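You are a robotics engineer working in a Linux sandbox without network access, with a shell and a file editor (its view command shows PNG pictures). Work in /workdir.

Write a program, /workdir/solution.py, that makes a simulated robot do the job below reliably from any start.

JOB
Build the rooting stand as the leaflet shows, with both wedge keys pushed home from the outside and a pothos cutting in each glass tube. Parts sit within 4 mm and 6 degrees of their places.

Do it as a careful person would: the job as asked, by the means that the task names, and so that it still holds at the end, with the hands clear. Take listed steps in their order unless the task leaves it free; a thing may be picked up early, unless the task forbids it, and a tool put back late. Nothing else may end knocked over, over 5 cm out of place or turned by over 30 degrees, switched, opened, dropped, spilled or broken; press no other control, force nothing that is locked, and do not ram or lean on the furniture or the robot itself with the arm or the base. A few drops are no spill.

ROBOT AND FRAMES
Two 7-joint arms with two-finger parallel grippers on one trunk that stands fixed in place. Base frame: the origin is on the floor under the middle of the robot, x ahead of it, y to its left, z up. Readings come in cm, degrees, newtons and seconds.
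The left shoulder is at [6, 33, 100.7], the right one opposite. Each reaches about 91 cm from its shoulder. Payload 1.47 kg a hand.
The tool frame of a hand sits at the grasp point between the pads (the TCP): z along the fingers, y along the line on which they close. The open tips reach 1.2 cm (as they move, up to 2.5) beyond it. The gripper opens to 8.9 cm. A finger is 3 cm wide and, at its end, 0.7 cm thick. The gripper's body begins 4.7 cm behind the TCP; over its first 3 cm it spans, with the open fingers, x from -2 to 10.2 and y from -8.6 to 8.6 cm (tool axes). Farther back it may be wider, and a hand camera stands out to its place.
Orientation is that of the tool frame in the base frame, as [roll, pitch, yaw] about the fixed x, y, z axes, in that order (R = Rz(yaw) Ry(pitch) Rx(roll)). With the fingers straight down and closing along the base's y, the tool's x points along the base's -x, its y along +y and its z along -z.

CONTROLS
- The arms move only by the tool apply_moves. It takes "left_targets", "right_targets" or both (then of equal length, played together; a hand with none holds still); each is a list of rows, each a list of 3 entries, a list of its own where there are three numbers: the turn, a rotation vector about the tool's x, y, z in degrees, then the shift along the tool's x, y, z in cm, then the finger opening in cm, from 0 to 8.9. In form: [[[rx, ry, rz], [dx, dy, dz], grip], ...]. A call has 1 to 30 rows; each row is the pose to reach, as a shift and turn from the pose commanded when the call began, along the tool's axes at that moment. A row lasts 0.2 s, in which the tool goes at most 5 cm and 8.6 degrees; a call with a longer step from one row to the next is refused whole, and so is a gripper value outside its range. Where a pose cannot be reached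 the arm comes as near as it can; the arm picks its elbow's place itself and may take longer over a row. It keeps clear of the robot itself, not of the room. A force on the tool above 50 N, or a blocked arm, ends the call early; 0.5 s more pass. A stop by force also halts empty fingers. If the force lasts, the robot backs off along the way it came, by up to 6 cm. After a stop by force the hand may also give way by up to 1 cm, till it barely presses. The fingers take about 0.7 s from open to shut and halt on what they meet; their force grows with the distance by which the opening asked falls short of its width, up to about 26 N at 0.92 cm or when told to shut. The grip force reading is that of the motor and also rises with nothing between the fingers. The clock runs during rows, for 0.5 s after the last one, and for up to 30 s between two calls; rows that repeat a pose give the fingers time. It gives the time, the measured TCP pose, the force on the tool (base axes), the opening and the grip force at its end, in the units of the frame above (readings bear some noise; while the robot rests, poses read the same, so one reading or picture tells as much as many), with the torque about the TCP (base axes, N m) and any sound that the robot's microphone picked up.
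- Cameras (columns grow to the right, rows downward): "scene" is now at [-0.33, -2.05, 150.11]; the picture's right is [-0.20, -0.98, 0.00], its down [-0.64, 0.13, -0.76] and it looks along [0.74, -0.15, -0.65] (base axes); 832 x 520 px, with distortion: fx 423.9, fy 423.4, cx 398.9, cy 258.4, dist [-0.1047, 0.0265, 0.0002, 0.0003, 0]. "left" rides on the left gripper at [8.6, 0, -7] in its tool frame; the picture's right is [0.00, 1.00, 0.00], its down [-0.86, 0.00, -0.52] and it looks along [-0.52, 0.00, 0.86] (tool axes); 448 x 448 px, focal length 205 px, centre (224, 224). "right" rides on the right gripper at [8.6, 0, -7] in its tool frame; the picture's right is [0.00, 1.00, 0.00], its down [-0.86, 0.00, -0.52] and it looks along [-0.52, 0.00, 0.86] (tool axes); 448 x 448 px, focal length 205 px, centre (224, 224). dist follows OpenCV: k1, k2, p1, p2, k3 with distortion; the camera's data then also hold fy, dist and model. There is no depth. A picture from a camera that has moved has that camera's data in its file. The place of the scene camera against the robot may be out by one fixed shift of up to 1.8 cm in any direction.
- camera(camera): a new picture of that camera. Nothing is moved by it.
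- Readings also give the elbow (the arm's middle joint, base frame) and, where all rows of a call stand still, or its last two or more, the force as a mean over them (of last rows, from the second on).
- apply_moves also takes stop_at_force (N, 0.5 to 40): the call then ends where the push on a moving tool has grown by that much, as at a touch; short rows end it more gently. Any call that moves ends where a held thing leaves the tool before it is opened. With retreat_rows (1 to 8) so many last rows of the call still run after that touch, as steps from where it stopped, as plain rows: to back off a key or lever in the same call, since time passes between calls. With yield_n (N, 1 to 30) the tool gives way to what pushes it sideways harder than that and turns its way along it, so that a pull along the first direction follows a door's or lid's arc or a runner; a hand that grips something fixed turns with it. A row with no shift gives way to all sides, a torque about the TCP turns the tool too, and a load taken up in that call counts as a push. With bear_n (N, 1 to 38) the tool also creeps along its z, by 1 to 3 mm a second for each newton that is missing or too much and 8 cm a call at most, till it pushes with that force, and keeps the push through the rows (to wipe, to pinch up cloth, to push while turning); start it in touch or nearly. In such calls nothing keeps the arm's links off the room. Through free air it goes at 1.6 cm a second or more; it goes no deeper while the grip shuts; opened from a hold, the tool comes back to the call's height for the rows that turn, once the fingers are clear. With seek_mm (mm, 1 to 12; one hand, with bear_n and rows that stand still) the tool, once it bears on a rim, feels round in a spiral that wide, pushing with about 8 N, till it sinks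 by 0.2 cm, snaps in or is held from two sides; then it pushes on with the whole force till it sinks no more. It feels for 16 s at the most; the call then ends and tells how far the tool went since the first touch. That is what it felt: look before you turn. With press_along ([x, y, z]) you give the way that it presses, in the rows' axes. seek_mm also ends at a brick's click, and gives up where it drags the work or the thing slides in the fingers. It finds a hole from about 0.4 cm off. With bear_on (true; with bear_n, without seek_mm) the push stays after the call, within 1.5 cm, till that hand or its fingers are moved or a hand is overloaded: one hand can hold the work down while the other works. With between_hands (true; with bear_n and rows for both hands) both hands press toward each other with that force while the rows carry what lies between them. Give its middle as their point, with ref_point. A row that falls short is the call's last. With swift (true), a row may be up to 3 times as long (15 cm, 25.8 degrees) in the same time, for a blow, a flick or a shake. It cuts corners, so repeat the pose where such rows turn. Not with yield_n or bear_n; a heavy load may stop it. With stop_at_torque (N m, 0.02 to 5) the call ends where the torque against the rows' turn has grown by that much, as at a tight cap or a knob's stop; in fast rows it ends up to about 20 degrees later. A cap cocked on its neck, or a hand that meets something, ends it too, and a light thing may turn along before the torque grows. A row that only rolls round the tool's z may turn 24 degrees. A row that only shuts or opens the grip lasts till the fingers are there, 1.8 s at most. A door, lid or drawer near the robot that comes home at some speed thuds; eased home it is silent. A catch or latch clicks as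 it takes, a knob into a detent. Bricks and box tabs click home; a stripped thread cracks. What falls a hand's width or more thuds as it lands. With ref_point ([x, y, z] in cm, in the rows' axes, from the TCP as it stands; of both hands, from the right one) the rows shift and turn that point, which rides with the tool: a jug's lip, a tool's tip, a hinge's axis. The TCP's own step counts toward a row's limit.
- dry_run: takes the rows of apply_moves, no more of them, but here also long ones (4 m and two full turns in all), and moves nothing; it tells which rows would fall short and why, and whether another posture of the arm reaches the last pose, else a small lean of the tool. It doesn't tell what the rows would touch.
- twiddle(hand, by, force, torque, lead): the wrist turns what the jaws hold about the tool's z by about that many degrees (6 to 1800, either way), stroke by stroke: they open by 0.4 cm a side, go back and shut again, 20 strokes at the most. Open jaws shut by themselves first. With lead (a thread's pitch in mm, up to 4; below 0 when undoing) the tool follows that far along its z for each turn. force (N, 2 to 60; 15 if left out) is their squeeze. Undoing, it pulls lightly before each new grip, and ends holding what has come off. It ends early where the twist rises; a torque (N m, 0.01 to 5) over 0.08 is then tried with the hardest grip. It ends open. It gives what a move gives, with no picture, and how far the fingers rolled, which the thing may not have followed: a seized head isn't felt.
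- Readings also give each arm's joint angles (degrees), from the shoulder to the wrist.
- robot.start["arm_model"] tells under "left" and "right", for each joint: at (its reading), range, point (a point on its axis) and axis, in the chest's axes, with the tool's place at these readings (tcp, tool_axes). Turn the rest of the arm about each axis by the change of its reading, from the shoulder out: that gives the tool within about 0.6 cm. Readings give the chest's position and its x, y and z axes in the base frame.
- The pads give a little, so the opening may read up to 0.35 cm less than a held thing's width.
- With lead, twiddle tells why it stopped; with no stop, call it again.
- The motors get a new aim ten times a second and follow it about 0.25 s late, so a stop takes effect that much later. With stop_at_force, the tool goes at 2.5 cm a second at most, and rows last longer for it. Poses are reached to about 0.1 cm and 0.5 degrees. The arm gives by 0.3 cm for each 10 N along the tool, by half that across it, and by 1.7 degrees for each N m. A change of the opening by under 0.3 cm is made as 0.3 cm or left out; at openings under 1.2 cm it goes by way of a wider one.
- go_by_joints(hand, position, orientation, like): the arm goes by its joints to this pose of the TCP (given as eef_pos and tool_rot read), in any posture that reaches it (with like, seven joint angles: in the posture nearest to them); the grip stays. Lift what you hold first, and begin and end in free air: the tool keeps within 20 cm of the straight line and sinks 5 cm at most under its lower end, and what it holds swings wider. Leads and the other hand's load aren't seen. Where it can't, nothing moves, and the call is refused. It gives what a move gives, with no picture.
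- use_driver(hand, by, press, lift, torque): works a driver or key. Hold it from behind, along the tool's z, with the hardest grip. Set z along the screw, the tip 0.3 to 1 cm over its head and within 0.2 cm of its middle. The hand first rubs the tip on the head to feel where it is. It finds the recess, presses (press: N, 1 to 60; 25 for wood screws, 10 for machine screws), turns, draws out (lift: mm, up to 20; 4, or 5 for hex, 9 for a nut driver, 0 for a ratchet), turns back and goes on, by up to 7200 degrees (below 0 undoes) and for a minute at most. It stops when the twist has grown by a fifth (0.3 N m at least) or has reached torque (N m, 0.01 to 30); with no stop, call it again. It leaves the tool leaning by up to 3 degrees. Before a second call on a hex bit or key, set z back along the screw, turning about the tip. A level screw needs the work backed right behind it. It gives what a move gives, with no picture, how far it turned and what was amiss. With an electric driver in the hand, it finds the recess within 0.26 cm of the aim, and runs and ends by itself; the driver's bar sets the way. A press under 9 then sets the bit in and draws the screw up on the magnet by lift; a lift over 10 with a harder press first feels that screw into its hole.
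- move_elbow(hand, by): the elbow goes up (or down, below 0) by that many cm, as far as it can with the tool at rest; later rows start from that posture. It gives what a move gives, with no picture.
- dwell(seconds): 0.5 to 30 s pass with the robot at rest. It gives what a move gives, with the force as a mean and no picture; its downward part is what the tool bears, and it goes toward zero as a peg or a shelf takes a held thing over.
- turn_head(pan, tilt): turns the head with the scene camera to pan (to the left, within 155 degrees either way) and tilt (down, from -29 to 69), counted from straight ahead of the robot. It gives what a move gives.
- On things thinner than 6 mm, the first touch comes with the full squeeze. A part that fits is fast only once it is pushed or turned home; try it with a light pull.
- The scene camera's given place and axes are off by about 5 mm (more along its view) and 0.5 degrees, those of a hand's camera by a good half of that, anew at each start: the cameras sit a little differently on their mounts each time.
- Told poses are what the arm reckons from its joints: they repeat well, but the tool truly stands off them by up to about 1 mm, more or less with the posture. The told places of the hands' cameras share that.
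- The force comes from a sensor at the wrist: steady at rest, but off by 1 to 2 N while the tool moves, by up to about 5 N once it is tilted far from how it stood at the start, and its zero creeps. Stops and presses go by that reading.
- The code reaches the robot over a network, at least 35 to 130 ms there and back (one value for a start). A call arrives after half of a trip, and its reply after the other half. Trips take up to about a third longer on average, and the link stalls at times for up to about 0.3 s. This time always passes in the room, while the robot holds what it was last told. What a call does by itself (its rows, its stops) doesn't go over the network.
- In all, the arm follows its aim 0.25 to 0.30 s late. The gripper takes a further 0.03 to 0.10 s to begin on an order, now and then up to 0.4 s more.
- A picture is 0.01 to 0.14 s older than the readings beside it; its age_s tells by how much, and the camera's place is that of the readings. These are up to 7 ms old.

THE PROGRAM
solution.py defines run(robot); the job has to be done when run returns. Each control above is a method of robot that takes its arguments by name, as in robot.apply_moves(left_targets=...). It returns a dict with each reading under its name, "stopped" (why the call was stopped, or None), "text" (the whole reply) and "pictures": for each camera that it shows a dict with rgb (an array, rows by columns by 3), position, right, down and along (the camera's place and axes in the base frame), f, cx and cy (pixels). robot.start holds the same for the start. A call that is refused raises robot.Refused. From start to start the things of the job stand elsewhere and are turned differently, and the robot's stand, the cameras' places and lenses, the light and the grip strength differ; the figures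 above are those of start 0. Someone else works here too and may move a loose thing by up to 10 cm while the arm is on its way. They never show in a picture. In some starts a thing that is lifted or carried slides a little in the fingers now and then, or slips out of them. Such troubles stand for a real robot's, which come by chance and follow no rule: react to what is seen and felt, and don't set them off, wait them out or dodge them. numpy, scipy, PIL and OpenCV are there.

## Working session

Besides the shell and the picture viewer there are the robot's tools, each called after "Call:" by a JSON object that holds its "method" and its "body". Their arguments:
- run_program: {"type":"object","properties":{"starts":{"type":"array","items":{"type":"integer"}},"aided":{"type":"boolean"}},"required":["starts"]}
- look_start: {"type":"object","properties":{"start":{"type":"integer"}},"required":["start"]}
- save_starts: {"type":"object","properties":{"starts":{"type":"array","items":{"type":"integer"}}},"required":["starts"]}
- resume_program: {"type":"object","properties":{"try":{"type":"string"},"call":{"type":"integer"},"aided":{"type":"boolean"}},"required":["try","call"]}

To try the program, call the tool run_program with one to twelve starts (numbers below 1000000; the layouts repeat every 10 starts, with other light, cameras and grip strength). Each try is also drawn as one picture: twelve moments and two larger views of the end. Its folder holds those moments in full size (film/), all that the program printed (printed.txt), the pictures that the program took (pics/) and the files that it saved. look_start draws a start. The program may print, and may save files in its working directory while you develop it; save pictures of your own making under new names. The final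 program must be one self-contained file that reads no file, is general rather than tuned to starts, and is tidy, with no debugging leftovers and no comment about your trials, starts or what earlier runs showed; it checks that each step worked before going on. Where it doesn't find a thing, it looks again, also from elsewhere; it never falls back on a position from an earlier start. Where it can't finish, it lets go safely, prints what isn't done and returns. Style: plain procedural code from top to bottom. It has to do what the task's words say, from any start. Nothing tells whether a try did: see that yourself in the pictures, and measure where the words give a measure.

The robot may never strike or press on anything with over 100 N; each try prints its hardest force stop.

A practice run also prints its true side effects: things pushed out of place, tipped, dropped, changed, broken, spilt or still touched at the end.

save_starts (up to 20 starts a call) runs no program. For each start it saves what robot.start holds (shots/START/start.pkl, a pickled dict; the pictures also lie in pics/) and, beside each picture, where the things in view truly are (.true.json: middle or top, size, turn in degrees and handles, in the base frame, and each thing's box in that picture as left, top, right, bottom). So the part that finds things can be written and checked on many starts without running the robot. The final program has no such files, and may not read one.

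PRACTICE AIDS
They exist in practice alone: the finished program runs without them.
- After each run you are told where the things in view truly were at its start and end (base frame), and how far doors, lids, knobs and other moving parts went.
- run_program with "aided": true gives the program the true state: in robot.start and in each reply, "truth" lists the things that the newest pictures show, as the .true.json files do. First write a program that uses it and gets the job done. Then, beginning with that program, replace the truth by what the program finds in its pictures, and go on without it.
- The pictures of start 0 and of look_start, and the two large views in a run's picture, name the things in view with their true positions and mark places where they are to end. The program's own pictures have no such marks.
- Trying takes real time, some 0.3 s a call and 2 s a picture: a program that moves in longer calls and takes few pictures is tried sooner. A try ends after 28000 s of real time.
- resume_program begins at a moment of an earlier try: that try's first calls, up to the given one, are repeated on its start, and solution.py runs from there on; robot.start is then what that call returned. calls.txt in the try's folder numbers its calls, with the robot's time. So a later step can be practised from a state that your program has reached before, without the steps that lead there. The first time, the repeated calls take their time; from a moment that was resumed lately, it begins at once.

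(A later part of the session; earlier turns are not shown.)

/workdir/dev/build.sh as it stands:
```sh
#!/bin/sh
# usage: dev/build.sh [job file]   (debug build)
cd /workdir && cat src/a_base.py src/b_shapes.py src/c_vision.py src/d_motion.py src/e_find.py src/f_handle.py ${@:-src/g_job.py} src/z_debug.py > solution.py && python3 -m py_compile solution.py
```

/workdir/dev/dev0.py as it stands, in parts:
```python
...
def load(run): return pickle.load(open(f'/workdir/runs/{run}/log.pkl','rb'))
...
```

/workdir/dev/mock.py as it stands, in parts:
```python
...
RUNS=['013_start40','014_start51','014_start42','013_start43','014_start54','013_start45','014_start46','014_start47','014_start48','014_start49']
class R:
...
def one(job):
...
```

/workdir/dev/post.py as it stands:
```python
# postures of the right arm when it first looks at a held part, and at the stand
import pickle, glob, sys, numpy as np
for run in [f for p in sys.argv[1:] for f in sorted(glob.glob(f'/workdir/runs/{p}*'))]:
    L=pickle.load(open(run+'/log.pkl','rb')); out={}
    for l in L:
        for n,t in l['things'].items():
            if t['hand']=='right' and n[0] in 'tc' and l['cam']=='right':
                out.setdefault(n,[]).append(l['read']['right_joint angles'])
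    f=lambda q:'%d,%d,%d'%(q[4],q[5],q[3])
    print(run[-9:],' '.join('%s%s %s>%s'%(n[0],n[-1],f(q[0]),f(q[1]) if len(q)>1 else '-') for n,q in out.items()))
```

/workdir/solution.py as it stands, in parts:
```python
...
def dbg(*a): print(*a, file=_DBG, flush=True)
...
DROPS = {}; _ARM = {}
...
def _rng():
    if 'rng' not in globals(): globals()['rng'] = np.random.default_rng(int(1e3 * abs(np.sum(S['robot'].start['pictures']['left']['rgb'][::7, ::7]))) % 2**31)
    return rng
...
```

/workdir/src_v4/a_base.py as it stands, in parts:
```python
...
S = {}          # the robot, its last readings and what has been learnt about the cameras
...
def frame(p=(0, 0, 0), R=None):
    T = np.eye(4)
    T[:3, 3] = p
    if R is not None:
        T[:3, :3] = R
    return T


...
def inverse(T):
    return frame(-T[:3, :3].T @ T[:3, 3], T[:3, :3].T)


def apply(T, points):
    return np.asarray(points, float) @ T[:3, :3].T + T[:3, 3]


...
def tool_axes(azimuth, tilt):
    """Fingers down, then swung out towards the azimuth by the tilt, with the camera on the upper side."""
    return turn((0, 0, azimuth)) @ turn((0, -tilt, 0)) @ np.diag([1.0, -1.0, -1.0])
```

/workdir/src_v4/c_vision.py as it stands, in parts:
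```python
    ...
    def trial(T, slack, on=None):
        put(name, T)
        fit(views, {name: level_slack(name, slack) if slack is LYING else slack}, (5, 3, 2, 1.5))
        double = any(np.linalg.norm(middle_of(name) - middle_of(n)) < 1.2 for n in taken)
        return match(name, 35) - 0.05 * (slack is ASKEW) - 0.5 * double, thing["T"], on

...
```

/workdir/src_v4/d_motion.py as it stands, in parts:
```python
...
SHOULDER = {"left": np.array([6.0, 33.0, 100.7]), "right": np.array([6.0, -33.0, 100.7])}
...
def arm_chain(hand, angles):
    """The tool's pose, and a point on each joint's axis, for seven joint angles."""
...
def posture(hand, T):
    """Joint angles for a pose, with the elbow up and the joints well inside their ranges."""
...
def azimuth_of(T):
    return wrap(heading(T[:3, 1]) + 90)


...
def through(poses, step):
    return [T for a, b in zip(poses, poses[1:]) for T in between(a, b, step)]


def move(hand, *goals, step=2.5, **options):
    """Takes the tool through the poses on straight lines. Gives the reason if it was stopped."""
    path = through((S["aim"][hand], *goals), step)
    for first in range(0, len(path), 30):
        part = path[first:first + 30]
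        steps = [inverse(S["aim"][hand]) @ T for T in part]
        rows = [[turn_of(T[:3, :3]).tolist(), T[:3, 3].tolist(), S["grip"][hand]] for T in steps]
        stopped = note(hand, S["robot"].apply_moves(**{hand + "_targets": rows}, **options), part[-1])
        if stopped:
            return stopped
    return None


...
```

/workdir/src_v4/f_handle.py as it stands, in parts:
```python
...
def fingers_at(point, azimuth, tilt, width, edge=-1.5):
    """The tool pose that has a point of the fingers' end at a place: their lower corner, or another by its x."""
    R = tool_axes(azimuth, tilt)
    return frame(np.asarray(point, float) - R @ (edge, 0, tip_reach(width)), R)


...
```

```bash
cd /workdir && cat dev/dev0.py | head -40 && cat > dev/pst.py <<'EOF'
# compare postures for all travel goals of the mock runs
import sys; sys.argv=['x']
src=open('/workdir/dev/mock.py').read().split("if __name__")[0]; exec(src)
import pickle
R.start=pickle.load(open('/workdir/shots/0/start.pkl','rb'))
G=[]
def travel(hand,goal): S['aim'][hand]=goal; G.append((hand,goal,S['step']))
def new(hand,T):
    limits = np.array(S["robot"].start["arm_model"][hand]["range"]) + (8, -8)
    side = 1 if hand == "left" else -1
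    limits[4:6] = sorted((-100 * side, 160 * side)), (8, 170)
    def misfit(q):
        reached, points = arm_chain(hand, q)
        error = inverse(T) @ reached
        return np.r_[error[:3, 3], 20 * cv2.Rodrigues(error[:3, :3])[0].ravel(),
                     0.002 * q[2], 0.001 * q[4], 0.0005 * q[6], 0.004 * (132 - points[3, 2])]
    trials = [least_squares(misfit, [10, 20, 0, 100, j5*side, 30, j7*side], bounds=limits.T, max_nfev=40) for j5, j7 in ((0, 0), (-50, 80), (120, -120))]
    b=min(trials, key=lambda trial: trial.cost)
    return b.x, np.linalg.norm(b.fun[:6])
def work(r):
    G.clear(); one((r,0,None)); out=[]
    for hand,goal,step in G:
        q0=np.array(posture(hand,goal)); q,e=new(hand,goal)
        if abs(q-q0).max()>8 or e>0.1: out.append('%s %s %s %s az %d old %s new %s e %.2f elbow %s'%(r[-2:],hand[0],step[1],goal[:3,3].round(0),azimuth_of(goal),q0.round().astype(int),q.round().astype(int),e,arm_chain(hand,q)[1][3].round()))
    return '\n'.join(out)
with mp.Pool() as p: print('\n'.join(p.map(work,[RUNS[i] for i in (0,2,4,6,9)])))
EOF
time python3 dev/pst.py
```

```text
import pickle, sys, time
def dbg(*a): pass
for f in ('a_base','b_shapes','c_vision','d_motion','e_find','f_handle'):
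    exec(open(f'/workdir/src/{f}.py').read())
HAND_CAMERA = frame((8.65, 0, -7.0), turn((0, -31.1, 0)) @ turn((0, 0, 90)))
def reset():
    THINGS.clear(); S.update(mount={c:np.zeros(6) for c in HANDS},camera={c:HAND_CAMERA for c in HANDS},table=74.0)
reset()
np.set_printoptions(suppress=True,linewidth=170,precision=2)
def load(run): return pickle.load(open(f'/workdir/runs/{run}/log.pkl','rb'))
def view_of(l):
    S['last']=l['read']; shot=l['pic']
    return dict(hand=l['cam'], image=shot["rgb"].astype(np.float32), f=shot["f"], wobble=np.zeros(6), centre=np.array([shot["cx"], shot["cy"]]) - 0.5,
                tool={h: tool_pose(h) for h in HANDS}, width={h: opening(h) for h in HANDS}, name=l['name'], truth=l.get('truth'))
def views_of(run,names=None,cam=None):
    return [view_of(l) for l in load(run) if l['cam']!='scene' and (names is None or l['name'] in names) and (cam is None or l['cam']==cam)]
def restore(l):
    """State as it was when picture l was taken."""
    THINGS.clear()
    for n,t in l['things'].items(): add(n,t['T']).update({k:x for k,x in t.items() if k!='shape'})
    S['mount']={c:m.copy() for c,m in l['mount'].items()}; S['camera']=l.get('camera',S['camera']); S['table']=l.get('table',74.)
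    return view_of(l)
def draw(view,names=None,scale=2):
    im=cv2.resize(view['image'].astype(np.uint8)[:,:,::-1],None,fx=scale,fy=scale,interpolation=cv2.INTER_CUBIC)
    for n in names or THINGS:
        t=THINGS[n]; p,w,tr=visible_edges(view,t)
        if len(p)==0: continue
        l,px,nn,sl=edge_geometry(view,t,p,w)
        o,c=nearest_edges(view,px,nn,1.5)
        for q,oo,cc in zip(px,o,c):
            cv2.circle(im,tuple(np.round(((q+.5)*scale-.5)*16).astype(int)),12,(0,255,0) if abs(oo)<.7 and cc>2 else (0,0,255),-1,cv2.LINE_AA,4)
    cv2.putText(im,view.get('name',''),(4,16),0,.5,(0,255,255),1)
    return im
def tile(ims,cols,out='/workdir/view/m.png'):
    ims=list(ims)
    while len(ims)%cols: ims.append(ims[0]*0)
    cv2.imwrite(out,np.vstack([np.hstack(ims[k:k+cols]) for k in range(0,len(ims),cols)]))
def show(n):
    t=THINGS[n]; T=t['T']; return '%s p %s yaw %.2f lean %s match %.2f n %d'%(n,T[:3,3].round(2),heading(T[:3,0]),np.degrees(T[:2,2]).round(2),t['match'],t['count'])
def truth_of(run):
40 r cutting 1 [ 55. -31.  99.] az -1 old [  3 -12   9 157  29 -21 -18] new [  40  -19  -44  142 -119    8  109] e 0.00 elbow [  4. -40. 130.]
40 r cutting 2 [ 60. -31. 105.] az -1 old [ -3 -10  14 146  31 -18 -22] new [  49  -17  -52  133 -111    8  100] e 0.00 elbow [  5. -40. 130.]
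40 r cutting 3 [ 65. -31. 105.] az -1 old [ 10   0   0 134  39 -18 -31] new [  91  -44  -80  127 -111   34   81] e 0.00 elbow [ 11. -53. 122.]
40 r cutting 4 [ 70. -31. 105.] az -1 old [ 18   9 -11 124  30 -14 -23] new [ -60   17   60  112 -103    8   91] e 0.00 elbow [ 15. -40. 128.]
42 l long rail [75.  4. 98.] az 0 old [ 26  33  -2  86 -42  25  58] new [ 32  33 -10  87 -35  23  54] e 0.00 elbow [ 24.  23. 122.]
42 l upright 1 [64. 28. 98.] az 0 old [  4   2  -1 130 -15   7  18] new [-23   3  26 130 -20   8  21] e 0.03 elbow [ 13.  33. 130.]
42 r tube 1 [ 50. -20.  99.] az 13 old [  7 -22  10 162  -3 -10   8] new [ 48 -25 -40 150 -95   8  80] e 0.00 elbow [  2. -42. 129.]
42 r tube 2 [ 56. -18.  99.] az 13 old [ 14  -9   2 142  -9   7  10] new [ 37 -10 -23 142 -25   8  23] e 0.01 elbow [  7. -35. 130.]
42 r tube 3 [ 60. -17.  99.] az 13 old [  6   1  -1 129 -85  -6  80] new [108  22 -87 129  94   8 -72] e 0.00 elbow [  8. -21. 128.]
42 r tube 4 [ 66. -16.  99.] az 13 old [ 35   9 -18 130   6  -8  -2] new [-45  18  58 119 -87   8  74] e 0.00 elbow [ 17. -38. 128.]
42 r cutting 1 [ 52. -25.  99.] az -7 old [ 34  -8   0 149  78 -34 -48] new [   9  -20   -2  148 -102   12  110] e 0.00 elbow [  1. -34. 130.]
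42 r cutting 2 [ 57. -26. 105.] az -7 old [ 30  -6   0 138  82 -32 -59] new [  5 -17   0 139 -98  11 104] e 0.00 elbow [  2. -33. 130.]
42 r cutting 3 [ 62. -27. 105.] az -7 old [ 25   2   0 128  80 -28 -60] new [   3   -7    0  129 -101    9  106] e 0.00 elbow [  8. -33. 130.]
42 r cutting 4 [ 67. -27. 105.] az -7 old [ 22  10   0 116  83 -25 -67] new [ -4   3   6 118 -98   8 103] e 0.00 elbow [ 13. -33. 130.]
54 l upright 1 [65. 29. 98.] az -5 old [  4   3   0 130   7   7  -8] new [ 43   3 -38 130  15   8 -15] e 0.04 elbow [ 12.  31. 130.]
54 r tube 1 [ 51. -20.  99.] az 6 old [-14 -24  27 159 -27  -8  37] new [ 29 -21 -19 149 -88   8  86] e 0.00 elbow [  2. -37. 130.]
54 r tube 2 [ 56. -19.  99.] az 6 old [-34 -15  47 150 -16  -9  28] new [ 50 -12 -40 139 -91   8  88] e 0.00 elbow [  7. -37. 130.]
54 r tube 3 [ 61. -19.  99.] az 6 old [  7   1   0 129 -82   1  83] new [-75   8  84 129 -89   8  85] e 0.00 elbow [ 12. -36. 130.]
54 r tube 4 [ 67. -18.  99.] az 6 old [ 15  10  -8 120 -68   0  70] new [-30  13  40 118 -82   8  78] e 0.00 elbow [ 17. -35. 128.]
54 r cutting 1 [ 46. -30.  99.] az 0 old [-10 -35   9 173 -21 -15  23] new [  23  -36  -30  159 -108    8   93] e 0.00 elbow [ -6. -41. 127.]
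54 r cutting 2 [ 51. -30. 105.] az 0 old [ -6 -30  10 163  -1 -14   7] new [  27  -32  -31  150 -104    8   90] e 0.00 elbow [ -3. -41. 128.]
54 r cutting 3 [ 57. -30. 105.] az 0 old [ -6 -17  14 153  11 -17  -4] new [  42  -22  -44  138 -111    8   98] e 0.00 elbow [  3. -41. 129.]
54 r cutting 4 [ 62. -30. 105.] az 0 old [  5  -6   6 142  29 -18 -22] new [  69  -16  -69  128 -111    8   98] e 0.00 elbow [  8. -41. 129.]
46 r cutting 1 [ 55. -34.  99.] az 22 old [-27   0   0 139 -88 -38  54] new [   0  -16   -3  145   92   20 -108] e 0.00 elbow [  3. -33. 130.]
46 r cutting 2 [ 59. -32. 105.] az 22 old [-22   1   0 128 -91 -37  64] new [   3  -14   -3  136   90   18 -102] e 0.00 elbow [  4. -33. 130.]
46 r cutting 3 [ 64. -30. 105.] az 22 old [-15   8  -2 118 -91 -34  69] new [   4   -4   -1  126   92   16 -102] e 0.00 elbow [  9. -33. 130.]
49 r cutting 1 [ 52. -30.  99.] az 9 old [ 17 -20 -20 164 -15 -19   3] new [  53  -34  -60  148 -117    8   87] e 0.00 elbow [  1. -47. 127.]
49 r cutting 2 [ 56. -29. 105.] az 9 old [ 23 -18 -22 154 -11 -16   1] new [  60  -32  -62  139 -110    8   82] e 0.00 elbow [  3. -47. 127.]
49 r cutting 3 [ 62. -28. 105.] az 9 old [  0  -5  -5 140 -45 -19  35] new [  83  -38  -78  131 -109   18   76] e 0.00 elbow [  9. -51. 125.]
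49 r cutting 4 [ 67. -27. 105.] az 9 old [ -9   4   5 129 -43 -17  35] new [ -78   26   82  118 -107    8   82] e 0.00 elbow [ 14. -45. 127.]
real	0m28.555s
user	0m46.625s
sys	0m0.519s
```

```bash
cd /workdir && cat > /tmp/t.py <<'EOF'
exec(open('/workdir/dev/dev0.py').read())
def both(T):
    s = apply(inverse(T), SHOULDER['right']); return [round(float(np.hypot(np.hypot(s[0], s[1]) + k, s[2] + 24.7)),1) for k in (-7.6,7.6)]
print('failed', both(frame((68.74,8.77,98.03),tool_axes(-1,60))), 'reached', both(frame((66.96,8.65,98.0),tool_axes(-1,60))))
for name,p,w in (('c1',(71.7,15.5,74+.8+13.5+6.8+.15),3.2),('c2',(71.8,10.7,95.25),3.2),('t1',(71.7,15.5,74+.9+10.7+1.27+1.2+11.5),2.66)):
    for tilt in (50,55,60,70):
        print(name,tilt,[(az,both(fingers_at(p,az,tilt,w))) for az in (0,10,15,20,25,30)])
EOF
python3 /tmp/t.py; grep -h "option cutting\|option tube" runs/021*/dbg.txt | awk '{print $2,$3,$7,$8,$9,$10}' | sort | uniq -c | sort -k2 | head -50
```

```text
failed [53.4, 66.5] reached [52.0, 65.2]
c1 50 [(0, [61.1, 75.1]), (10, [59.3, 72.5]), (15, [58.7, 71.5]), (20, [58.1, 70.6]), (25, [57.8, 70.0]), (30, [57.5, 69.6])]
c1 55 [(0, [60.0, 73.5]), (10, [58.1, 70.7]), (15, [57.4, 69.5]), (20, [56.9, 68.5]), (25, [56.5, 67.7]), (30, [56.3, 67.2])]
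c1 60 [(0, [59.0, 72.1]), (10, [57.0, 68.9]), (15, [56.3, 67.6]), (20, [55.8, 66.5]), (25, [55.5, 65.6]), (30, [55.3, 65.0])]
c1 70 [(0, [57.5, 69.9]), (10, [55.5, 66.1]), (15, [54.9, 64.4]), (20, [54.4, 62.9]), (25, [54.2, 61.7]), (30, [54.1, 60.9])]
c2 50 [(0, [57.9, 71.8]), (10, [56.3, 69.4]), (15, [55.7, 68.4]), (20, [55.3, 67.7]), (25, [55.0, 67.1]), (30, [54.8, 66.8])]
c2 55 [(0, [56.7, 70.1]), (10, [55.0, 67.4]), (15, [54.4, 66.3]), (20, [54.0, 65.5]), (25, [53.7, 64.8]), (30, [53.5, 64.5])]
c2 60 [(0, [55.7, 68.6]), (10, [54.0, 65.6]), (15, [53.4, 64.3]), (20, [52.9, 63.3]), (25, [52.7, 62.6]), (30, [52.5, 62.2])]
c2 70 [(0, [54.2, 66.2]), (10, [52.5, 62.5]), (15, [51.9, 60.9]), (20, [51.6, 59.6]), (25, [51.5, 58.6]), (30, [51.4, 58.0])]
t1 50 [(0, [61.9, 76.2]), (10, [60.1, 73.7]), (15, [59.4, 72.7]), (20, [58.9, 71.9]), (25, [58.5, 71.2]), (30, [58.2, 70.8])]
t1 55 [(0, [60.7, 74.5]), (10, [58.7, 71.8]), (15, [58.0, 70.6]), (20, [57.5, 69.7]), (25, [57.1, 68.9]), (30, [56.8, 68.5])]
t1 60 [(0, [59.5, 73.0]), (10, [57.6, 69.9]), (15, [56.8, 68.6]), (20, [56.3, 67.5]), (25, [55.9, 66.7]), (30, [55.6, 66.1])]
t1 70 [(0, [57.8, 70.5]), (10, [55.8, 66.8]), (15, [55.1, 65.2]), (20, [54.6, 63.8]), (25, [54.3, 62.7]), (30, [54.1, 61.9])]
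     10 cutting 1 tilt 55 worth 0.15
     14 cutting 2 tilt 60 worth 0.04
      9 cutting 3 tilt 60 worth 0.04
      9 cutting 4 tilt 60 worth 0.04
      1 tube 1 tilt 50 worth 0.44
      1 tube 1 tilt 50 worth 0.46
      6 tube 1 tilt 50 worth 0.47
      1 tube 1 tilt 50 worth 0.48
      1 tube 1 tilt 50 worth 0.49
      1 tube 2 tilt 45 worth 0.86
      9 tube 2 tilt 50 worth 0.89
     10 tube 3 tilt 50 worth 0.89
      1 tube 4 tilt 50 worth 0.44
      2 tube 4 tilt 50 worth 0.45
      4 tube 4 tilt 50 worth 0.46
      2 tube 4 tilt 50 worth 0.47
      1 tube 4 tilt 50 worth 0.48
```

```bash
cd /workdir && python3 - <<'EOF'
p='src/d_motion.py'; s=open(p).read()
old='''    """Takes the tool through the poses on straight lines. Gives the reason if it was stopped."""
    path = through((S["aim"][hand], *goals), step)
    for first in range(0, len(path), 30):
        part = path[first:first + 30]
'''
new='''    """Takes the tool through the poses on straight lines. Gives the reason if it was stopped.

    Of several calls the last is a full one, which gives the arm room to find a posture that reaches the end.
    """
    path = through((S["aim"][hand], *goals), step)
    for last in range(len(path), 0, -30)[::-1]:
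        part = path[:last][-30:]
'''
assert old in s; open(p,'w').write(s.replace(old,new))
EOF
dev/build.sh
```

```text
(no output)
```

Call:
{"method": "run_program", "body": {"starts": [100,106,113,115], "aided": true}}

```text
start 100: the program ran to its end; ended at 636 s after 395 calls; force stops 0; side effects: none; picture: runs/022_start100/film.png
truly, at the start (base frame, cm): stand base middle [70.0, 6.4, 75.2], turned -91.0 degrees; stepped upright middle [71.5, 32.1, 81.7], turned -85.0 degrees; wedge key middle [60.5, 22.4, 75.2], turned -118.0 degrees; stepped upright middle [72.0, 26.5, 81.7], turned -85.0 degrees; wedge key middle [56.8, 34.0, 75.2], turned 88.0 degrees; wide rail middle [56.8, 4.7, 74.7], turned -92.0 degrees; long rail middle [79.6, 1.4, 74.7], turned -92.0 degrees; glass tube middle [53.9, -14.6, 81.3], turned -95.0 degrees; pothos cutting middle [61.7, -31.2, 82.4], turned -22.0 degrees; glass tube middle [59.3, -15.1, 81.3], turned -95.0 degrees; pothos cutting middle [67.1, -31.3, 82.4], turned 18.0 degrees; glass tube middle [64.7, -15.6, 81.3], turned -95.0 degrees; pothos cutting middle [72.5, -31.5, 82.4], turned -7.0 degrees; glass tube middle [70.1, -16.1, 81.3], turned -95.0 degrees; pothos cutting middle [77.9, -31.7, 82.4], turned 8.0 degrees; tube holder middle [62.0, -15.3, 75.5], turned -95.0 degrees
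truly, at the end (base frame, cm): stand base middle [70.0, 6.4, 75.2], turned -91.0 degrees; stepped upright middle [70.2, 17.6, 82.3], turned -91.0 degrees; wedge key middle [69.8, -5.1, 88.1], turned -91.0 degrees; stepped upright middle [69.8, -4.9, 82.3], turned -91.0 degrees; wedge key middle [70.2, 17.8, 88.1], turned 89.0 degrees; wide rail middle [70.0, 6.3, 80.5], turned -91.0 degrees; long rail middle [70.0, 6.4, 86.2], turned -91.0 degrees; glass tube middle [70.1, 13.6, 81.5], turned -89.0 degrees; pothos cutting middle [70.1, 13.7, 89.3], turned -21.0 degrees; glass tube middle [70.0, 8.7, 81.5], turned -91.0 degrees; pothos cutting middle [70.0, 8.8, 89.3], turned 17.0 degrees; glass tube middle [70.0, 3.9, 81.5], turned -91.0 degrees; pothos cutting middle [69.9, 4.0, 89.3], turned -9.0 degrees; glass tube middle [69.8, -0.8, 81.5], turned -91.0 degrees; pothos cutting middle [69.8, -0.8, 89.3], turned 9.0 degrees; cutting holder middle [69.8, -31.4, 77.7], turned -92.0 degrees
The rooting stand is built.

start 106: the program ran to its end; ended at 645 s after 387 calls; force stops 0; side effects: none; picture: runs/022_start106/film.png
truly, at the start (base frame, cm): stand base middle [71.2, 7.3, 75.2], turned -87.0 degrees; stepped upright middle [71.6, 32.0, 81.7], turned -86.0 degrees; wedge key middle [54.5, 24.6, 75.2], turned -95.0 degrees; stepped upright middle [71.9, 26.4, 81.7], turned -86.0 degrees; wedge key middle [63.0, 36.0, 75.2], turned 55.0 degrees; wide rail middle [57.6, 3.1, 74.7], turned -96.0 degrees; long rail middle [81.8, 4.3, 74.7], turned -91.0 degrees; glass tube middle [57.0, -16.0, 81.3], turned -93.0 degrees; pothos cutting middle [61.3, -31.4, 82.4], turned 2.0 degrees; glass tube middle [62.3, -16.3, 81.3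], turned -93.0 degrees; pothos cutting middle [66.3, -29.4, 82.4], turned 42.0 degrees; glass tube middle [67.7, -16.6, 81.3], turned -93.0 degrees; pothos cutting middle [71.3, -27.3, 82.4], turned 17.0 degrees; glass tube middle [73.1, -16.9, 81.3], turned -93.0 degrees; pothos cutting middle [76.3, -25.3, 82.4], turned 32.0 degrees; cutting holder middle [68.8, -28.3, 77.7], turned -68.0 degrees
truly, at the end (base frame, cm): stand base middle [71.2, 7.3, 75.2], turned -87.0 degrees; stepped upright middle [70.7, 18.5, 82.3], turned -87.0 degrees; wedge key middle [71.8, -4.1, 88.1], turned -88.0 degrees; stepped upright middle [71.7, -3.9, 82.3], turned -88.0 degrees; wedge key middle [70.7, 18.7, 88.1], turned 93.0 degrees; wide rail middle [71.2, 7.3, 80.5], turned -87.0 degrees; long rail middle [71.3, 7.3, 86.2], turned -87.0 degrees; glass tube middle [70.9, 14.6, 81.5], turned -87.0 degrees; pothos cutting middle [70.9, 14.6, 89.3], turned -18.0 degrees; glass tube middle [71.2, 9.7, 81.5], turned -88.0 degrees; pothos cutting middle [71.1, 9.8, 89.3], turned 22.0 degrees; glass tube middle [71.4, 4.9, 81.5], turned -87.0 degrees; pothos cutting middle [71.4, 5.0, 89.3], turned -2.0 degrees; glass tube middle [71.6, 0.2, 81.5], turned -87.0 degrees; pothos cutting middle [71.6, 0.1, 89.3], turned 13.0 degrees; cutting holder middle [68.8, -28.4, 77.7], turned -68.0 degrees
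The rooting stand is built.

start 113: the program ran to its end; ended at 679 s after 427 calls; force stops 0; side effects: none; picture: runs/022_start113/film.png
truly, at the start (base frame, cm): stand base middle [69.8, 4.5, 75.2], turned -93.0 degrees; stepped upright middle [70.3, 34.7, 81.7], turned -70.0 degrees; wedge key middle [59.3, 23.7, 75.2], turned -83.0 degrees; stepped upright middle [72.2, 29.4, 81.7], turned -70.0 degrees; wedge key middle [62.2, 36.2, 75.2], turned 118.0 degrees; wide rail middle [55.2, 6.1, 74.7], turned -100.0 degrees; long rail middle [81.3, 5.7, 74.7], turned -88.0 degrees; glass tube middle [52.6, -16.8, 81.3], turned -89.0 degrees; pothos cutting middle [60.2, -30.1, 82.4], turned -24.0 degrees; glass tube middle [58.0, -16.7, 81.3], turned -89.0 degrees; pothos cutting middle [65.6, -30.4, 82.4], turned 16.0 degrees; glass tube middle [63.4, -16.6, 81.3], turned -89.0 degrees; pothos cutting middle [71.0, -30.8, 82.4], turned -9.0 degrees; glass tube middle [68.8, -16.5, 81.3], turned -89.0 degrees; pothos cutting middle [76.4, -31.2, 82.4], turned 6.0 degrees; brown box right front ear middle [54.9, -61.3, 74.1], turned to -0.0 degrees (shut 90.0, open 0.0)
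truly, at the end (base frame, cm): stand base middle [69.8, 4.5, 75.2], turned -93.0 degrees; stepped upright middle [70.5, 15.7, 82.3], turned -94.0 degrees; wedge key middle [69.1, -6.9, 88.1], turned -94.0 degrees; stepped upright middle [69.1, -6.7, 82.3], turned -94.0 degrees; wedge key middle [70.6, 15.9, 88.1], turned 86.0 degrees; wide rail middle [69.9, 4.5, 80.5], turned -94.0 degrees; long rail middle [69.9, 4.5, 86.2], turned -94.0 degrees; glass tube middle [70.3, 11.7, 81.5], turned -94.0 degrees; pothos cutting middle [70.3, 11.8, 89.3], turned -24.0 degrees; glass tube middle [70.0, 6.9, 81.5], turned -93.0 degrees; pothos cutting middle [70.0, 7.0, 89.3], turned 15.0 degrees; glass tube middle [69.7, 2.1, 81.5], turned -93.0 degrees; pothos cutting middle [69.7, 2.1, 89.3], turned -10.0 degrees; glass tube middle [69.4, -2.6, 81.5], turned -94.0 degrees; pothos cutting middle [69.4, -2.6, 89.3], turned 7.0 degrees; cutting holder middle [68.3, -30.6, 77.7], turned -94.0 degrees
truly, parts that move: brown box right front ear turns from 90 (shut) to 0 (open) degrees: -0 at the start, -0 to -0 on the way, -0 at the end
Try 1: the long rail slipped out of the fingers
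The rooting stand is built.

start 115: the program ran to its end; ended at 644 s after 387 calls; force stops 0; side effects: none; picture: runs/022_start115/film.png
truly, at the start (base frame, cm): stand base middle [70.2, 5.9, 75.2], turned -89.0 degrees; stepped upright middle [69.1, 32.1, 81.7], turned -81.0 degrees; wedge key middle [56.2, 26.8, 75.2], turned -108.0 degrees; stepped upright middle [69.9, 26.6, 81.7], turned -81.0 degrees; wedge key middle [60.4, 23.6, 75.2], turned 87.0 degrees; wide rail middle [56.8, 5.7, 74.7], turned -93.0 degrees; long rail middle [81.2, 8.2, 74.7], turned -95.0 degrees; glass tube middle [56.1, -14.2, 81.3], turned -104.0 degrees; pothos cutting middle [64.1, -29.3, 82.4], turned -34.0 degrees; glass tube middle [61.3, -15.6, 81.3], turned -104.0 degrees; pothos cutting middle [69.3, -30.6, 82.4], turned 6.0 degrees; glass tube middle [66.5, -16.9, 81.3], turned -104.0 degrees; pothos cutting middle [74.6, -31.9, 82.4], turned -19.0 degrees; glass tube middle [71.8, -18.3, 81.3], turned -104.0 degrees; pothos cutting middle [79.8, -33.2, 82.4], turned -4.0 degrees; brown box right front ear middle [54.9, -61.3, 74.1], turned to -0.0 degrees (shut 90.0, open 0.0)
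truly, at the end (base frame, cm): stand base middle [70.2, 5.9, 75.2], turned -89.0 degrees; stepped upright middle [70.0, 17.1, 82.3], turned -90.0 degrees; wedge key middle [70.3, -5.5, 88.1], turned -89.0 degrees; stepped upright middle [70.3, -5.3, 82.3], turned -90.0 degrees; wedge key middle [70.0, 17.3, 88.1], turned 90.0 degrees; wide rail middle [70.2, 5.9, 80.5], turned -89.0 degrees; long rail middle [70.2, 5.9, 86.2], turned -89.0 degrees; glass tube middle [70.1, 13.1, 81.5], turned -89.0 degrees; pothos cutting middle [70.1, 13.2, 89.3], turned -21.0 degrees; glass tube middle [70.1, 8.3, 81.5], turned -89.0 degrees; pothos cutting middle [70.2, 8.4, 89.3], turned 20.0 degrees; glass tube middle [70.2, 3.5, 81.5], turned -89.0 degrees; pothos cutting middle [70.2, 3.6, 89.3], turned -6.0 degrees; glass tube middle [70.3, -1.3, 81.5], turned -89.0 degrees; pothos cutting middle [70.3, -1.3, 89.3], turned 11.0 degrees; cutting holder middle [72.0, -31.2, 77.7], turned -104.0 degrees
truly, parts that move: brown box right front ear turns from 90 (shut) to 0 (open) degrees: -0 at the start, -0 to -0 on the way, -0 at the end
The rooting stand is built.
```

```bash
cd /workdir && python3 dev/post.py 022; grep -c "fell short" runs/022*/dbg.txt
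```

```text
_start100 t1 -95,21,139>-66,51,64 t2 -98,19,130>-63,43,77 t3 -95,17,120>-62,36,87 t4 -88,14,110>-61,31,95 c1 11,-35,148>43,30,74 c2 12,-40,138>47,18,88 c3 3,-34,126>112,-45,57 c4 12,-29,113>106,-36,77
_start106 t1 -102,17,135>-66,48,62 t2 -101,15,125>-62,40,75 t3 -95,12,115>-60,34,84 t4 -85,9,105>-59,27,92 c1 -59,-40,137>37,25,73 c2 -49,-43,130>43,12,87 c3 -48,-37,120>115,-40,55 c4 122,19,102>148,-25,67
_start113 t1 -43,-20,153>-12,35,71 t2 -111,11,132>-66,46,80 t3 -106,10,122>-63,38,90 t4 -98,7,112>-63,32,98 c1 19,-36,150>35,27,78 c2 13,-41,140>38,15,92 c3 12,-36,129>111,-45,62 c4 21,-31,116>99,-41,81
_start115 t1 -85,31,134>-60,46,67 t2 -87,27,126>-61,40,79 t3 -85,24,117>-60,34,89 t4 -81,21,108>-60,28,96 c1 51,-35,135>42,27,77 c2 42,-38,127>48,15,90 c3 46,-34,114>100,-47,64 c4 -122,12,93>-94,26,101
runs/022_start100/dbg.txt:0
runs/022_start106/dbg.txt:0
runs/022_start113/dbg.txt:0
runs/022_start115/dbg.txt:0
```

```bash
cd /workdir && cp -r src/. src_v4/ && cat > dev/v.py <<'EOF'

_steps = steps
def steps():
    for k in _rng().permutation(len(KINDS))[:HOWMANY]:
        kind, n = KINDS[k]
        DROPS[f'{kind} {_rng().integers(n) + 1}' if n else kind] = 1
    dbg('PLANNED', DROPS)
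    return _steps()
KINDS = [('upright', 2), ('key', 2), ('cutting', 4), ('tube', 4), ('wide rail', 0), ('long rail', 0)]
HOWMANY = 3
EOF
dev/build.sh && cat dev/v.py >> solution.py
```

```text
(no output)
```

Call:
{"method": "run_program", "body": {"starts": [120,121,122,124,127,128], "aided": true}}

```text
start 120: the program ran to its end; ended at 759 s after 488 calls; force stops 0; side effects: none; picture: runs/023_start120/film.png
truly, at the start (base frame, cm): stand base middle [70.0, 6.4, 75.2], turned -91.0 degrees; stepped upright middle [71.5, 32.1, 81.7], turned -85.0 degrees; wedge key middle [60.5, 22.4, 75.2], turned -118.0 degrees; stepped upright middle [72.0, 26.5, 81.7], turned -85.0 degrees; wedge key middle [56.8, 34.0, 75.2], turned 88.0 degrees; wide rail middle [56.8, 4.7, 74.7], turned -92.0 degrees; long rail middle [79.6, 1.4, 74.7], turned -92.0 degrees; glass tube middle [53.9, -14.6, 81.3], turned -95.0 degrees; pothos cutting middle [61.7, -31.2, 82.4], turned -22.0 degrees; glass tube middle [59.3, -15.1, 81.3], turned -95.0 degrees; pothos cutting middle [67.1, -31.3, 82.4], turned 18.0 degrees; glass tube middle [64.7, -15.6, 81.3], turned -95.0 degrees; pothos cutting middle [72.5, -31.5, 82.4], turned -7.0 degrees; glass tube middle [70.1, -16.1, 81.3], turned -95.0 degrees; pothos cutting middle [77.9, -31.7, 82.4], turned 8.0 degrees; brown box right front ear middle [54.9, -61.3, 74.1], turned to -0.0 degrees (shut 90.0, open 0.0)
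truly, at the end (base frame, cm): stand base middle [69.8, 6.4, 75.2], turned -91.0 degrees; stepped upright middle [70.1, 17.6, 82.3], turned -91.0 degrees; wedge key middle [69.5, -5.0, 88.1], turned -92.0 degrees; stepped upright middle [69.5, -4.8, 82.3], turned -91.0 degrees; wedge key middle [70.1, 17.8, 88.1], turned 89.0 degrees; wide rail middle [69.8, 6.4, 80.5], turned -92.0 degrees; long rail middle [69.8, 6.4, 86.2], turned -91.0 degrees; glass tube middle [70.0, 13.6, 81.5], turned -89.0 degrees; pothos cutting middle [70.0, 13.7, 89.3], turned -22.0 degrees; glass tube middle [69.9, 8.8, 81.5], turned -91.0 degrees; pothos cutting middle [69.9, 8.8, 89.3], turned 78.0 degrees; glass tube middle [69.8, 3.9, 81.5], turned -92.0 degrees; pothos cutting middle [69.8, 4.0, 89.3], turned -7.0 degrees; glass tube middle [69.6, -0.9, 81.5], turned -91.0 degrees; pothos cutting middle [69.6, -0.8, 89.3], turned 9.0 degrees; cutting holder middle [69.8, -31.4, 77.7], turned -92.0 degrees
truly, parts that move: brown box right front ear turns from 90 (shut) to 0 (open) degrees: -0 at the start, -0 to -0 on the way, -0 at the end
Try 1: the long rail slipped out of the fingers
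Try 1: the wide rail slipped out of the fingers
Try 1: the cutting 2 slipped out of the fingers
The rooting stand is built.

start 121: the program ran to its end; ended at 859 s after 529 calls; force stops 0; side effects: none; picture: runs/023_start121/film.png
truly, at the start (base frame, cm): stand base middle [69.9, 2.5, 75.2], turned -93.0 degrees; wedge key middle [65.8, 21.3, 75.2], turned -114.0 degrees; stepped upright middle [73.3, 30.4, 81.7], turned -86.0 degrees; wedge key middle [63.0, 28.8, 75.2], turned 106.0 degrees; wide rail middle [55.1, 8.9, 74.7], turned -86.0 degrees; long rail middle [79.2, 6.4, 74.7], turned -90.0 degrees; glass tube middle [62.2, -18.9, 81.3], turned -85.0 degrees; pothos cutting middle [59.4, -27.4, 82.4], turned -24.0 degrees; glass tube middle [67.6, -18.5, 81.3], turned -85.0 degrees; pothos cutting middle [64.8, -27.8, 82.4], turned 16.0 degrees; glass tube middle [73.0, -18.0, 81.3], turned -85.0 degrees; pothos cutting middle [70.2, -28.1, 82.4], turned -9.0 degrees; glass tube middle [78.4, -17.6, 81.3], turned -85.0 degrees; pothos cutting middle [75.6, -28.5, 82.4], turned 6.0 degrees; brown box right front ear middle [54.9, -61.3, 74.1], turned to -0.0 degrees (shut 90.0, open 0.0); brown box right side middle [54.9, -70.8, 74.1], turned to 0.0 degrees (shut 90.0, open 0.0)
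truly, at the end (base frame, cm): stand base middle [69.9, 2.5, 75.2], turned -93.0 degrees; stepped upright middle [70.3, 13.7, 82.3], turned -93.0 degrees; wedge key middle [69.4, -9.0, 88.1], turned -92.0 degrees; stepped upright middle [69.4, -8.7, 82.3], turned -93.0 degrees; wedge key middle [70.3, 13.9, 88.1], turned 88.0 degrees; wide rail middle [69.9, 2.5, 80.5], turned -92.0 degrees; long rail middle [69.8, 2.5, 86.2], turned -92.0 degrees; glass tube middle [70.2, 9.6, 81.5], turned -84.0 degrees; pothos cutting middle [70.2, 9.7, 89.3], turned -23.0 degrees; glass tube middle [69.9, 4.9, 81.5], turned -92.0 degrees; pothos cutting middle [70.0, 4.9, 89.3], turned 17.0 degrees; glass tube middle [69.7, 0.1, 81.5], turned -93.0 degrees; pothos cutting middle [67.9, -13.7, 75.6], turned -92.0 degrees; glass tube middle [69.6, -4.7, 81.5], turned -98.0 degrees; pothos cutting middle [75.6, -28.5, 82.4], turned 6.0 degrees; cutting holder middle [67.5, -28.0, 77.7], turned -94.0 degrees
truly, parts that move: brown box right front ear turns from 90 (shut) to 0 (open) degrees: -0 at the start, -0 to -0 on the way, -0 at the end; brown box right side turns from 90 (shut) to 0 (open) degrees: 0 at the start, 0 to 0 on the way, 0 at the end
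Try 1: the upright 2 slipped out of the fingers
Try 1: the wide rail slipped out of the fingers
Try 1: the cutting 3 slipped out of the fingers
Try 2: the cutting 3 cannot be reached
Try 3: the cutting 3 cannot be reached
Try 4: the cutting 3 cannot be reached
Try 5: the cutting 3 cannot be reached
Try 6: the cutting 3 cannot be reached
Stopped: the cutting 3 is not in its place. Not done: cutting 3, cutting 4.

start 122: the program ran to its end; ended at 727 s after 448 calls; force stops 0; side effects: none; picture: runs/023_start122/film.png
truly, at the start (base frame, cm): stand base middle [70.3, 4.9, 75.2], turned -99.0 degrees; stepped upright middle [71.3, 33.9, 81.7], turned -91.0 degrees; wedge key middle [56.8, 27.0, 75.2], turned -78.0 degrees; stepped upright middle [71.2, 28.3, 81.7], turned -91.0 degrees; wedge key middle [64.6, 35.8, 75.2], turned 91.0 degrees; wide rail middle [55.0, 8.4, 74.7], turned -90.0 degrees; long rail middle [81.0, 4.0, 74.7], turned -90.0 degrees; glass tube middle [55.8, -18.5, 81.3], turned -77.0 degrees; pothos cutting middle [58.7, -26.3, 82.4], turned -27.0 degrees; glass tube middle [61.1, -17.3, 81.3], turned -77.0 degrees; pothos cutting middle [64.0, -27.0, 82.4], turned 13.0 degrees; glass tube middle [66.3, -16.0, 81.3], turned -77.0 degrees; pothos cutting middle [69.4, -27.7, 82.4], turned -12.0 degrees; glass tube middle [71.6, -14.7, 81.3], turned -77.0 degrees; pothos cutting middle [74.7, -28.4, 82.4], turned 3.0 degrees; brown box right front ear middle [54.9, -61.3, 74.1], turned to -0.0 degrees (shut 90.0, open 0.0)
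truly, at the end (base frame, cm): stand base middle [70.3, 4.9, 75.2], turned -99.0 degrees; stepped upright middle [72.0, 16.0, 82.3], turned -98.0 degrees; wedge key middle [68.6, -6.4, 88.1], turned -99.0 degrees; stepped upright middle [68.6, -6.2, 82.3], turned -99.0 degrees; wedge key middle [72.0, 16.2, 88.1], turned 82.0 degrees; wide rail middle [70.3, 4.9, 80.5], turned -98.0 degrees; long rail middle [70.3, 4.9, 86.2], turned -98.0 degrees; glass tube middle [71.4, 12.1, 81.5], turned -100.0 degrees; pothos cutting middle [71.4, 12.1, 89.3], turned -29.0 degrees; glass tube middle [70.7, 7.3, 81.5], turned -98.0 degrees; pothos cutting middle [70.7, 7.4, 89.3], turned 11.0 degrees; glass tube middle [69.9, 2.5, 81.5], turned -98.0 degrees; pothos cutting middle [69.9, 2.5, 89.3], turned -18.0 degrees; glass tube middle [69.3, -2.2, 81.5], turned -99.0 degrees; pothos cutting middle [69.2, -2.2, 89.3], turned 2.0 degrees; cutting holder middle [66.7, -27.3, 77.7], turned -97.0 degrees
truly, parts that move: brown box right front ear turns from 90 (shut) to 0 (open) degrees: -0 at the start, -0 to -0 on the way, -0 at the end
Try 1: the long rail slipped out of the fingers
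Try 1: the wide rail slipped out of the fingers
Try 1: the tube 1 slipped out of the fingers
solution.py:335: RuntimeWarning: divide by zero encountered in scalar divide
  R = turn(UP * (heading(eye) + side * np.degrees(np.arccos(min(1, radius / np.hypot(eye[0], eye[1]))))))
The rooting stand is built.

start 124: the program ran to its end; ended at 764 s after 485 calls; force stops 0; side effects: none; picture: runs/023_start124/film.png
truly, at the start (base frame, cm): stand base middle [70.2, 3.8, 75.2], turned -99.0 degrees; stepped upright middle [72.1, 34.4, 81.7], turned -95.0 degrees; wedge key middle [57.1, 27.6, 75.2], turned -118.0 degrees; stepped upright middle [71.5, 28.8, 81.7], turned -95.0 degrees; wedge key middle [53.0, 25.8, 75.2], turned 95.0 degrees; wide rail middle [58.1, 6.6, 74.7], turned -86.0 degrees; long rail middle [81.9, -2.3, 74.7], turned -90.0 degrees; glass tube middle [56.8, -19.3, 81.3], turned -84.0 degrees; pothos cutting middle [53.4, -29.5, 82.4], turned -19.0 degrees; glass tube middle [62.2, -18.7, 81.3], turned -84.0 degrees; pothos cutting middle [58.8, -29.5, 82.4], turned 21.0 degrees; glass tube middle [67.6, -18.2, 81.3], turned -84.0 degrees; pothos cutting middle [64.2, -29.4, 82.4], turned -4.0 degrees; glass tube middle [72.9, -17.6, 81.3], turned -84.0 degrees; pothos cutting middle [69.6, -29.3, 82.4], turned 11.0 degrees; brown box right front ear middle [54.9, -61.3, 74.1], turned to -0.0 degrees (shut 90.0, open 0.0)
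truly, at the end (base frame, cm): stand base middle [70.2, 3.8, 75.2], turned -99.0 degrees; stepped upright middle [72.0, 14.9, 82.3], turned -99.0 degrees; wedge key middle [68.5, -7.5, 88.1], turned -99.0 degrees; stepped upright middle [68.5, -7.2, 82.3], turned -99.0 degrees; wedge key middle [72.0, 15.1, 88.1], turned 81.0 degrees; wide rail middle [70.2, 3.8, 80.5], turned -99.0 degrees; long rail middle [70.3, 3.8, 86.2], turned -99.0 degrees; glass tube middle [71.3, 11.0, 81.6], turned -99.0 degrees; pothos cutting middle [71.3, 11.1, 89.3], turned -29.0 degrees; glass tube middle [70.6, 6.2, 81.5], turned -99.0 degrees; pothos cutting middle [70.7, 6.3, 89.3], turned 34.0 degrees; glass tube middle [69.9, 1.5, 81.5], turned -99.0 degrees; pothos cutting middle [69.9, 1.5, 89.3], turned -14.0 degrees; glass tube middle [69.1, -3.3, 81.6], turned -96.0 degrees; pothos cutting middle [69.1, -3.4, 89.3], turned 2.0 degrees; cutting holder middle [61.5, -29.4, 77.7], turned -89.0 degrees
truly, parts that move: brown box right front ear turns from 90 (shut) to 0 (open) degrees: -0 at the start, -0 to -0 on the way, -0 at the end
Try 1: the long rail slipped out of the fingers
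Try 1: the upright 2 slipped out of the fingers
Try 1: the cutting 2 slipped out of the fingers
The rooting stand is built.

start 127: the program ran to its end; ended at 520 s after 329 calls; force stops 0; side effects: none; picture: runs/023_start127/film.png
truly, at the start (base frame, cm): stand base middle [70.6, 7.7, 75.2], turned -92.0 degrees; stepped upright middle [71.5, 33.3, 81.7], turned -84.0 degrees; wedge key middle [62.4, 20.9, 75.2], turned -92.0 degrees; stepped upright middle [72.1, 27.7, 81.7], turned -84.0 degrees; wedge key middle [59.0, 31.7, 75.2], turned 68.0 degrees; wide rail middle [58.8, 3.6, 74.7], turned -87.0 degrees; long rail middle [81.0, 4.0, 74.7], turned -90.0 degrees; glass tube middle [58.7, -17.5, 81.3], turned -93.0 degrees; pothos cutting middle [58.8, -29.4, 82.4], turned -18.0 degrees; glass tube middle [64.1, -17.8, 81.3], turned -93.0 degrees; pothos cutting middle [64.2, -29.1, 82.4], turned 22.0 degrees; glass tube middle [69.5, -18.1, 81.3], turned -93.0 degrees; pothos cutting middle [69.6, -28.9, 82.4], turned -3.0 degrees; glass tube middle [74.9, -18.4, 81.3], turned -93.0 degrees; pothos cutting middle [75.0, -28.7, 82.4], turned 12.0 degrees; brown box right front ear middle [54.9, -61.3, 74.1], turned to -0.0 degrees (shut 90.0, open 0.0)
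truly, at the end (base frame, cm): stand base middle [70.6, 7.7, 75.2], turned -92.0 degrees; stepped upright middle [71.5, 33.3, 81.7], turned -84.0 degrees; wedge key middle [62.4, 20.9, 75.2], turned -92.0 degrees; stepped upright middle [61.0, 14.2, 77.9], turned -83.0 degrees; wedge key middle [59.0, 31.7, 75.2], turned 68.0 degrees; wide rail middle [58.8, 3.6, 74.7], turned -86.0 degrees; long rail middle [51.1, 9.7, 74.7], turned -90.0 degrees; glass tube middle [58.7, -17.5, 81.3], turned -93.0 degrees; pothos cutting middle [58.8, -29.4, 82.4], turned -18.0 degrees; glass tube middle [64.1, -17.8, 81.3], turned -93.0 degrees; pothos cutting middle [64.2, -29.1, 82.4], turned 22.0 degrees; glass tube middle [69.5, -18.1, 81.3], turned -93.0 degrees; pothos cutting middle [69.6, -28.9, 82.4], turned -3.0 degrees; glass tube middle [74.9, -18.4, 81.3], turned -93.0 degrees; pothos cutting middle [75.0, -28.7, 82.4], turned 12.0 degrees; cutting holder middle [66.9, -29.0, 77.7], turned -88.0 degrees
truly, parts that move: brown box right front ear turns from 90 (shut) to 0 (open) degrees: -0 at the start, -0 to -0 on the way, -0 at the end
Try 1: the long rail slipped out of the fingers
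Try 1: the upright 1 slipped out of the fingers
Try 2: the upright 1 was not found
Try 3: the upright 1 was not found
Try 4: the upright 1 was not found
Try 5: the upright 1 was not found
Try 6: the upright 1 was not found
Stopped: the upright 1 is not in its place. Not done: upright 1, upright 2, wide rail, long rail, key 2, key 1, tube 1, tube 2, tube 3, tube 4, cutting 1, cutting 2, cutting 3, cutting 4.

start 128: the program ran to its end; ended at 912 s after 576 calls; force stops 0; side effects: none; picture: runs/023_start128/film.png
truly, at the start (base frame, cm): stand base middle [69.2, 2.0, 75.2], turned -88.0 degrees; stepped upright middle [73.3, 35.0, 81.7], turned -88.0 degrees; wedge key middle [68.5, 22.1, 75.2], turned -73.0 degrees; stepped upright middle [73.5, 29.4, 81.7], turned -88.0 degrees; wedge key middle [61.1, 19.7, 75.2], turned 87.0 degrees; wide rail middle [58.2, 1.6, 74.7], turned -85.0 degrees; long rail middle [80.7, 3.3, 74.7], turned -89.0 degrees; glass tube middle [55.8, -18.9, 81.3], turned -91.0 degrees; pothos cutting middle [64.7, -28.1, 82.4], turned -23.0 degrees; glass tube middle [61.2, -19.0, 81.3], turned -91.0 degrees; pothos cutting middle [70.1, -28.4, 82.4], turned 17.0 degrees; glass tube middle [66.6, -19.0, 81.3], turned -91.0 degrees; pothos cutting middle [75.5, -28.6, 82.4], turned -8.0 degrees; glass tube middle [72.0, -19.1, 81.3], turned -91.0 degrees; pothos cutting middle [80.8, -28.9, 82.4], turned 7.0 degrees; brown box right front ear middle [54.9, -61.3, 74.1], turned to -0.0 degrees (shut 90.0, open 0.0)
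truly, at the end (base frame, cm): stand base middle [69.4, 2.0, 75.2], turned -87.0 degrees; stepped upright middle [68.9, 13.1, 82.3], turned -87.0 degrees; wedge key middle [70.0, -9.5, 88.1], turned -87.0 degrees; stepped upright middle [70.0, -9.2, 82.3], turned -87.0 degrees; wedge key middle [69.0, 13.3, 88.1], turned 93.0 degrees; wide rail middle [69.5, 2.0, 80.5], turned -87.0 degrees; long rail middle [69.5, 2.0, 86.2], turned -87.0 degrees; glass tube middle [69.1, 9.2, 81.5], turned -88.0 degrees; pothos cutting middle [69.1, 9.2, 89.3], turned -19.0 degrees; glass tube middle [69.4, 4.3, 81.5], turned -88.0 degrees; pothos cutting middle [69.4, 4.4, 89.3], turned 20.0 degrees; glass tube middle [69.6, -0.5, 81.5], turned -58.0 degrees; pothos cutting middle [69.5, -0.4, 89.3], turned -3.0 degrees; glass tube middle [69.8, -5.3, 81.5], turned -83.0 degrees; pothos cutting middle [69.7, -5.3, 89.3], turned 13.0 degrees; tube holder middle [63.9, -19.0, 75.5], turned -91.0 degrees
truly, parts that move: brown box right front ear turns from 90 (shut) to 0 (open) degrees: -0 at the start, -0 to -0 on the way, -0 at the end
Try 1: the long rail slipped out of the fingers
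Try 2: the long rail slipped out of the fingers
Try 1: the key 2 slipped out of the fingers
Try 1: the key 1 slipped out of the fingers
Try 1: the tube 3 slipped out of the fingers
solution.py:335: RuntimeWarning: divide by zero encountered in scalar divide
  R = turn(UP * (heading(eye) + side * np.degrees(np.arccos(min(1, radius / np.hypot(eye[0], eye[1]))))))
The rooting stand is built.
```

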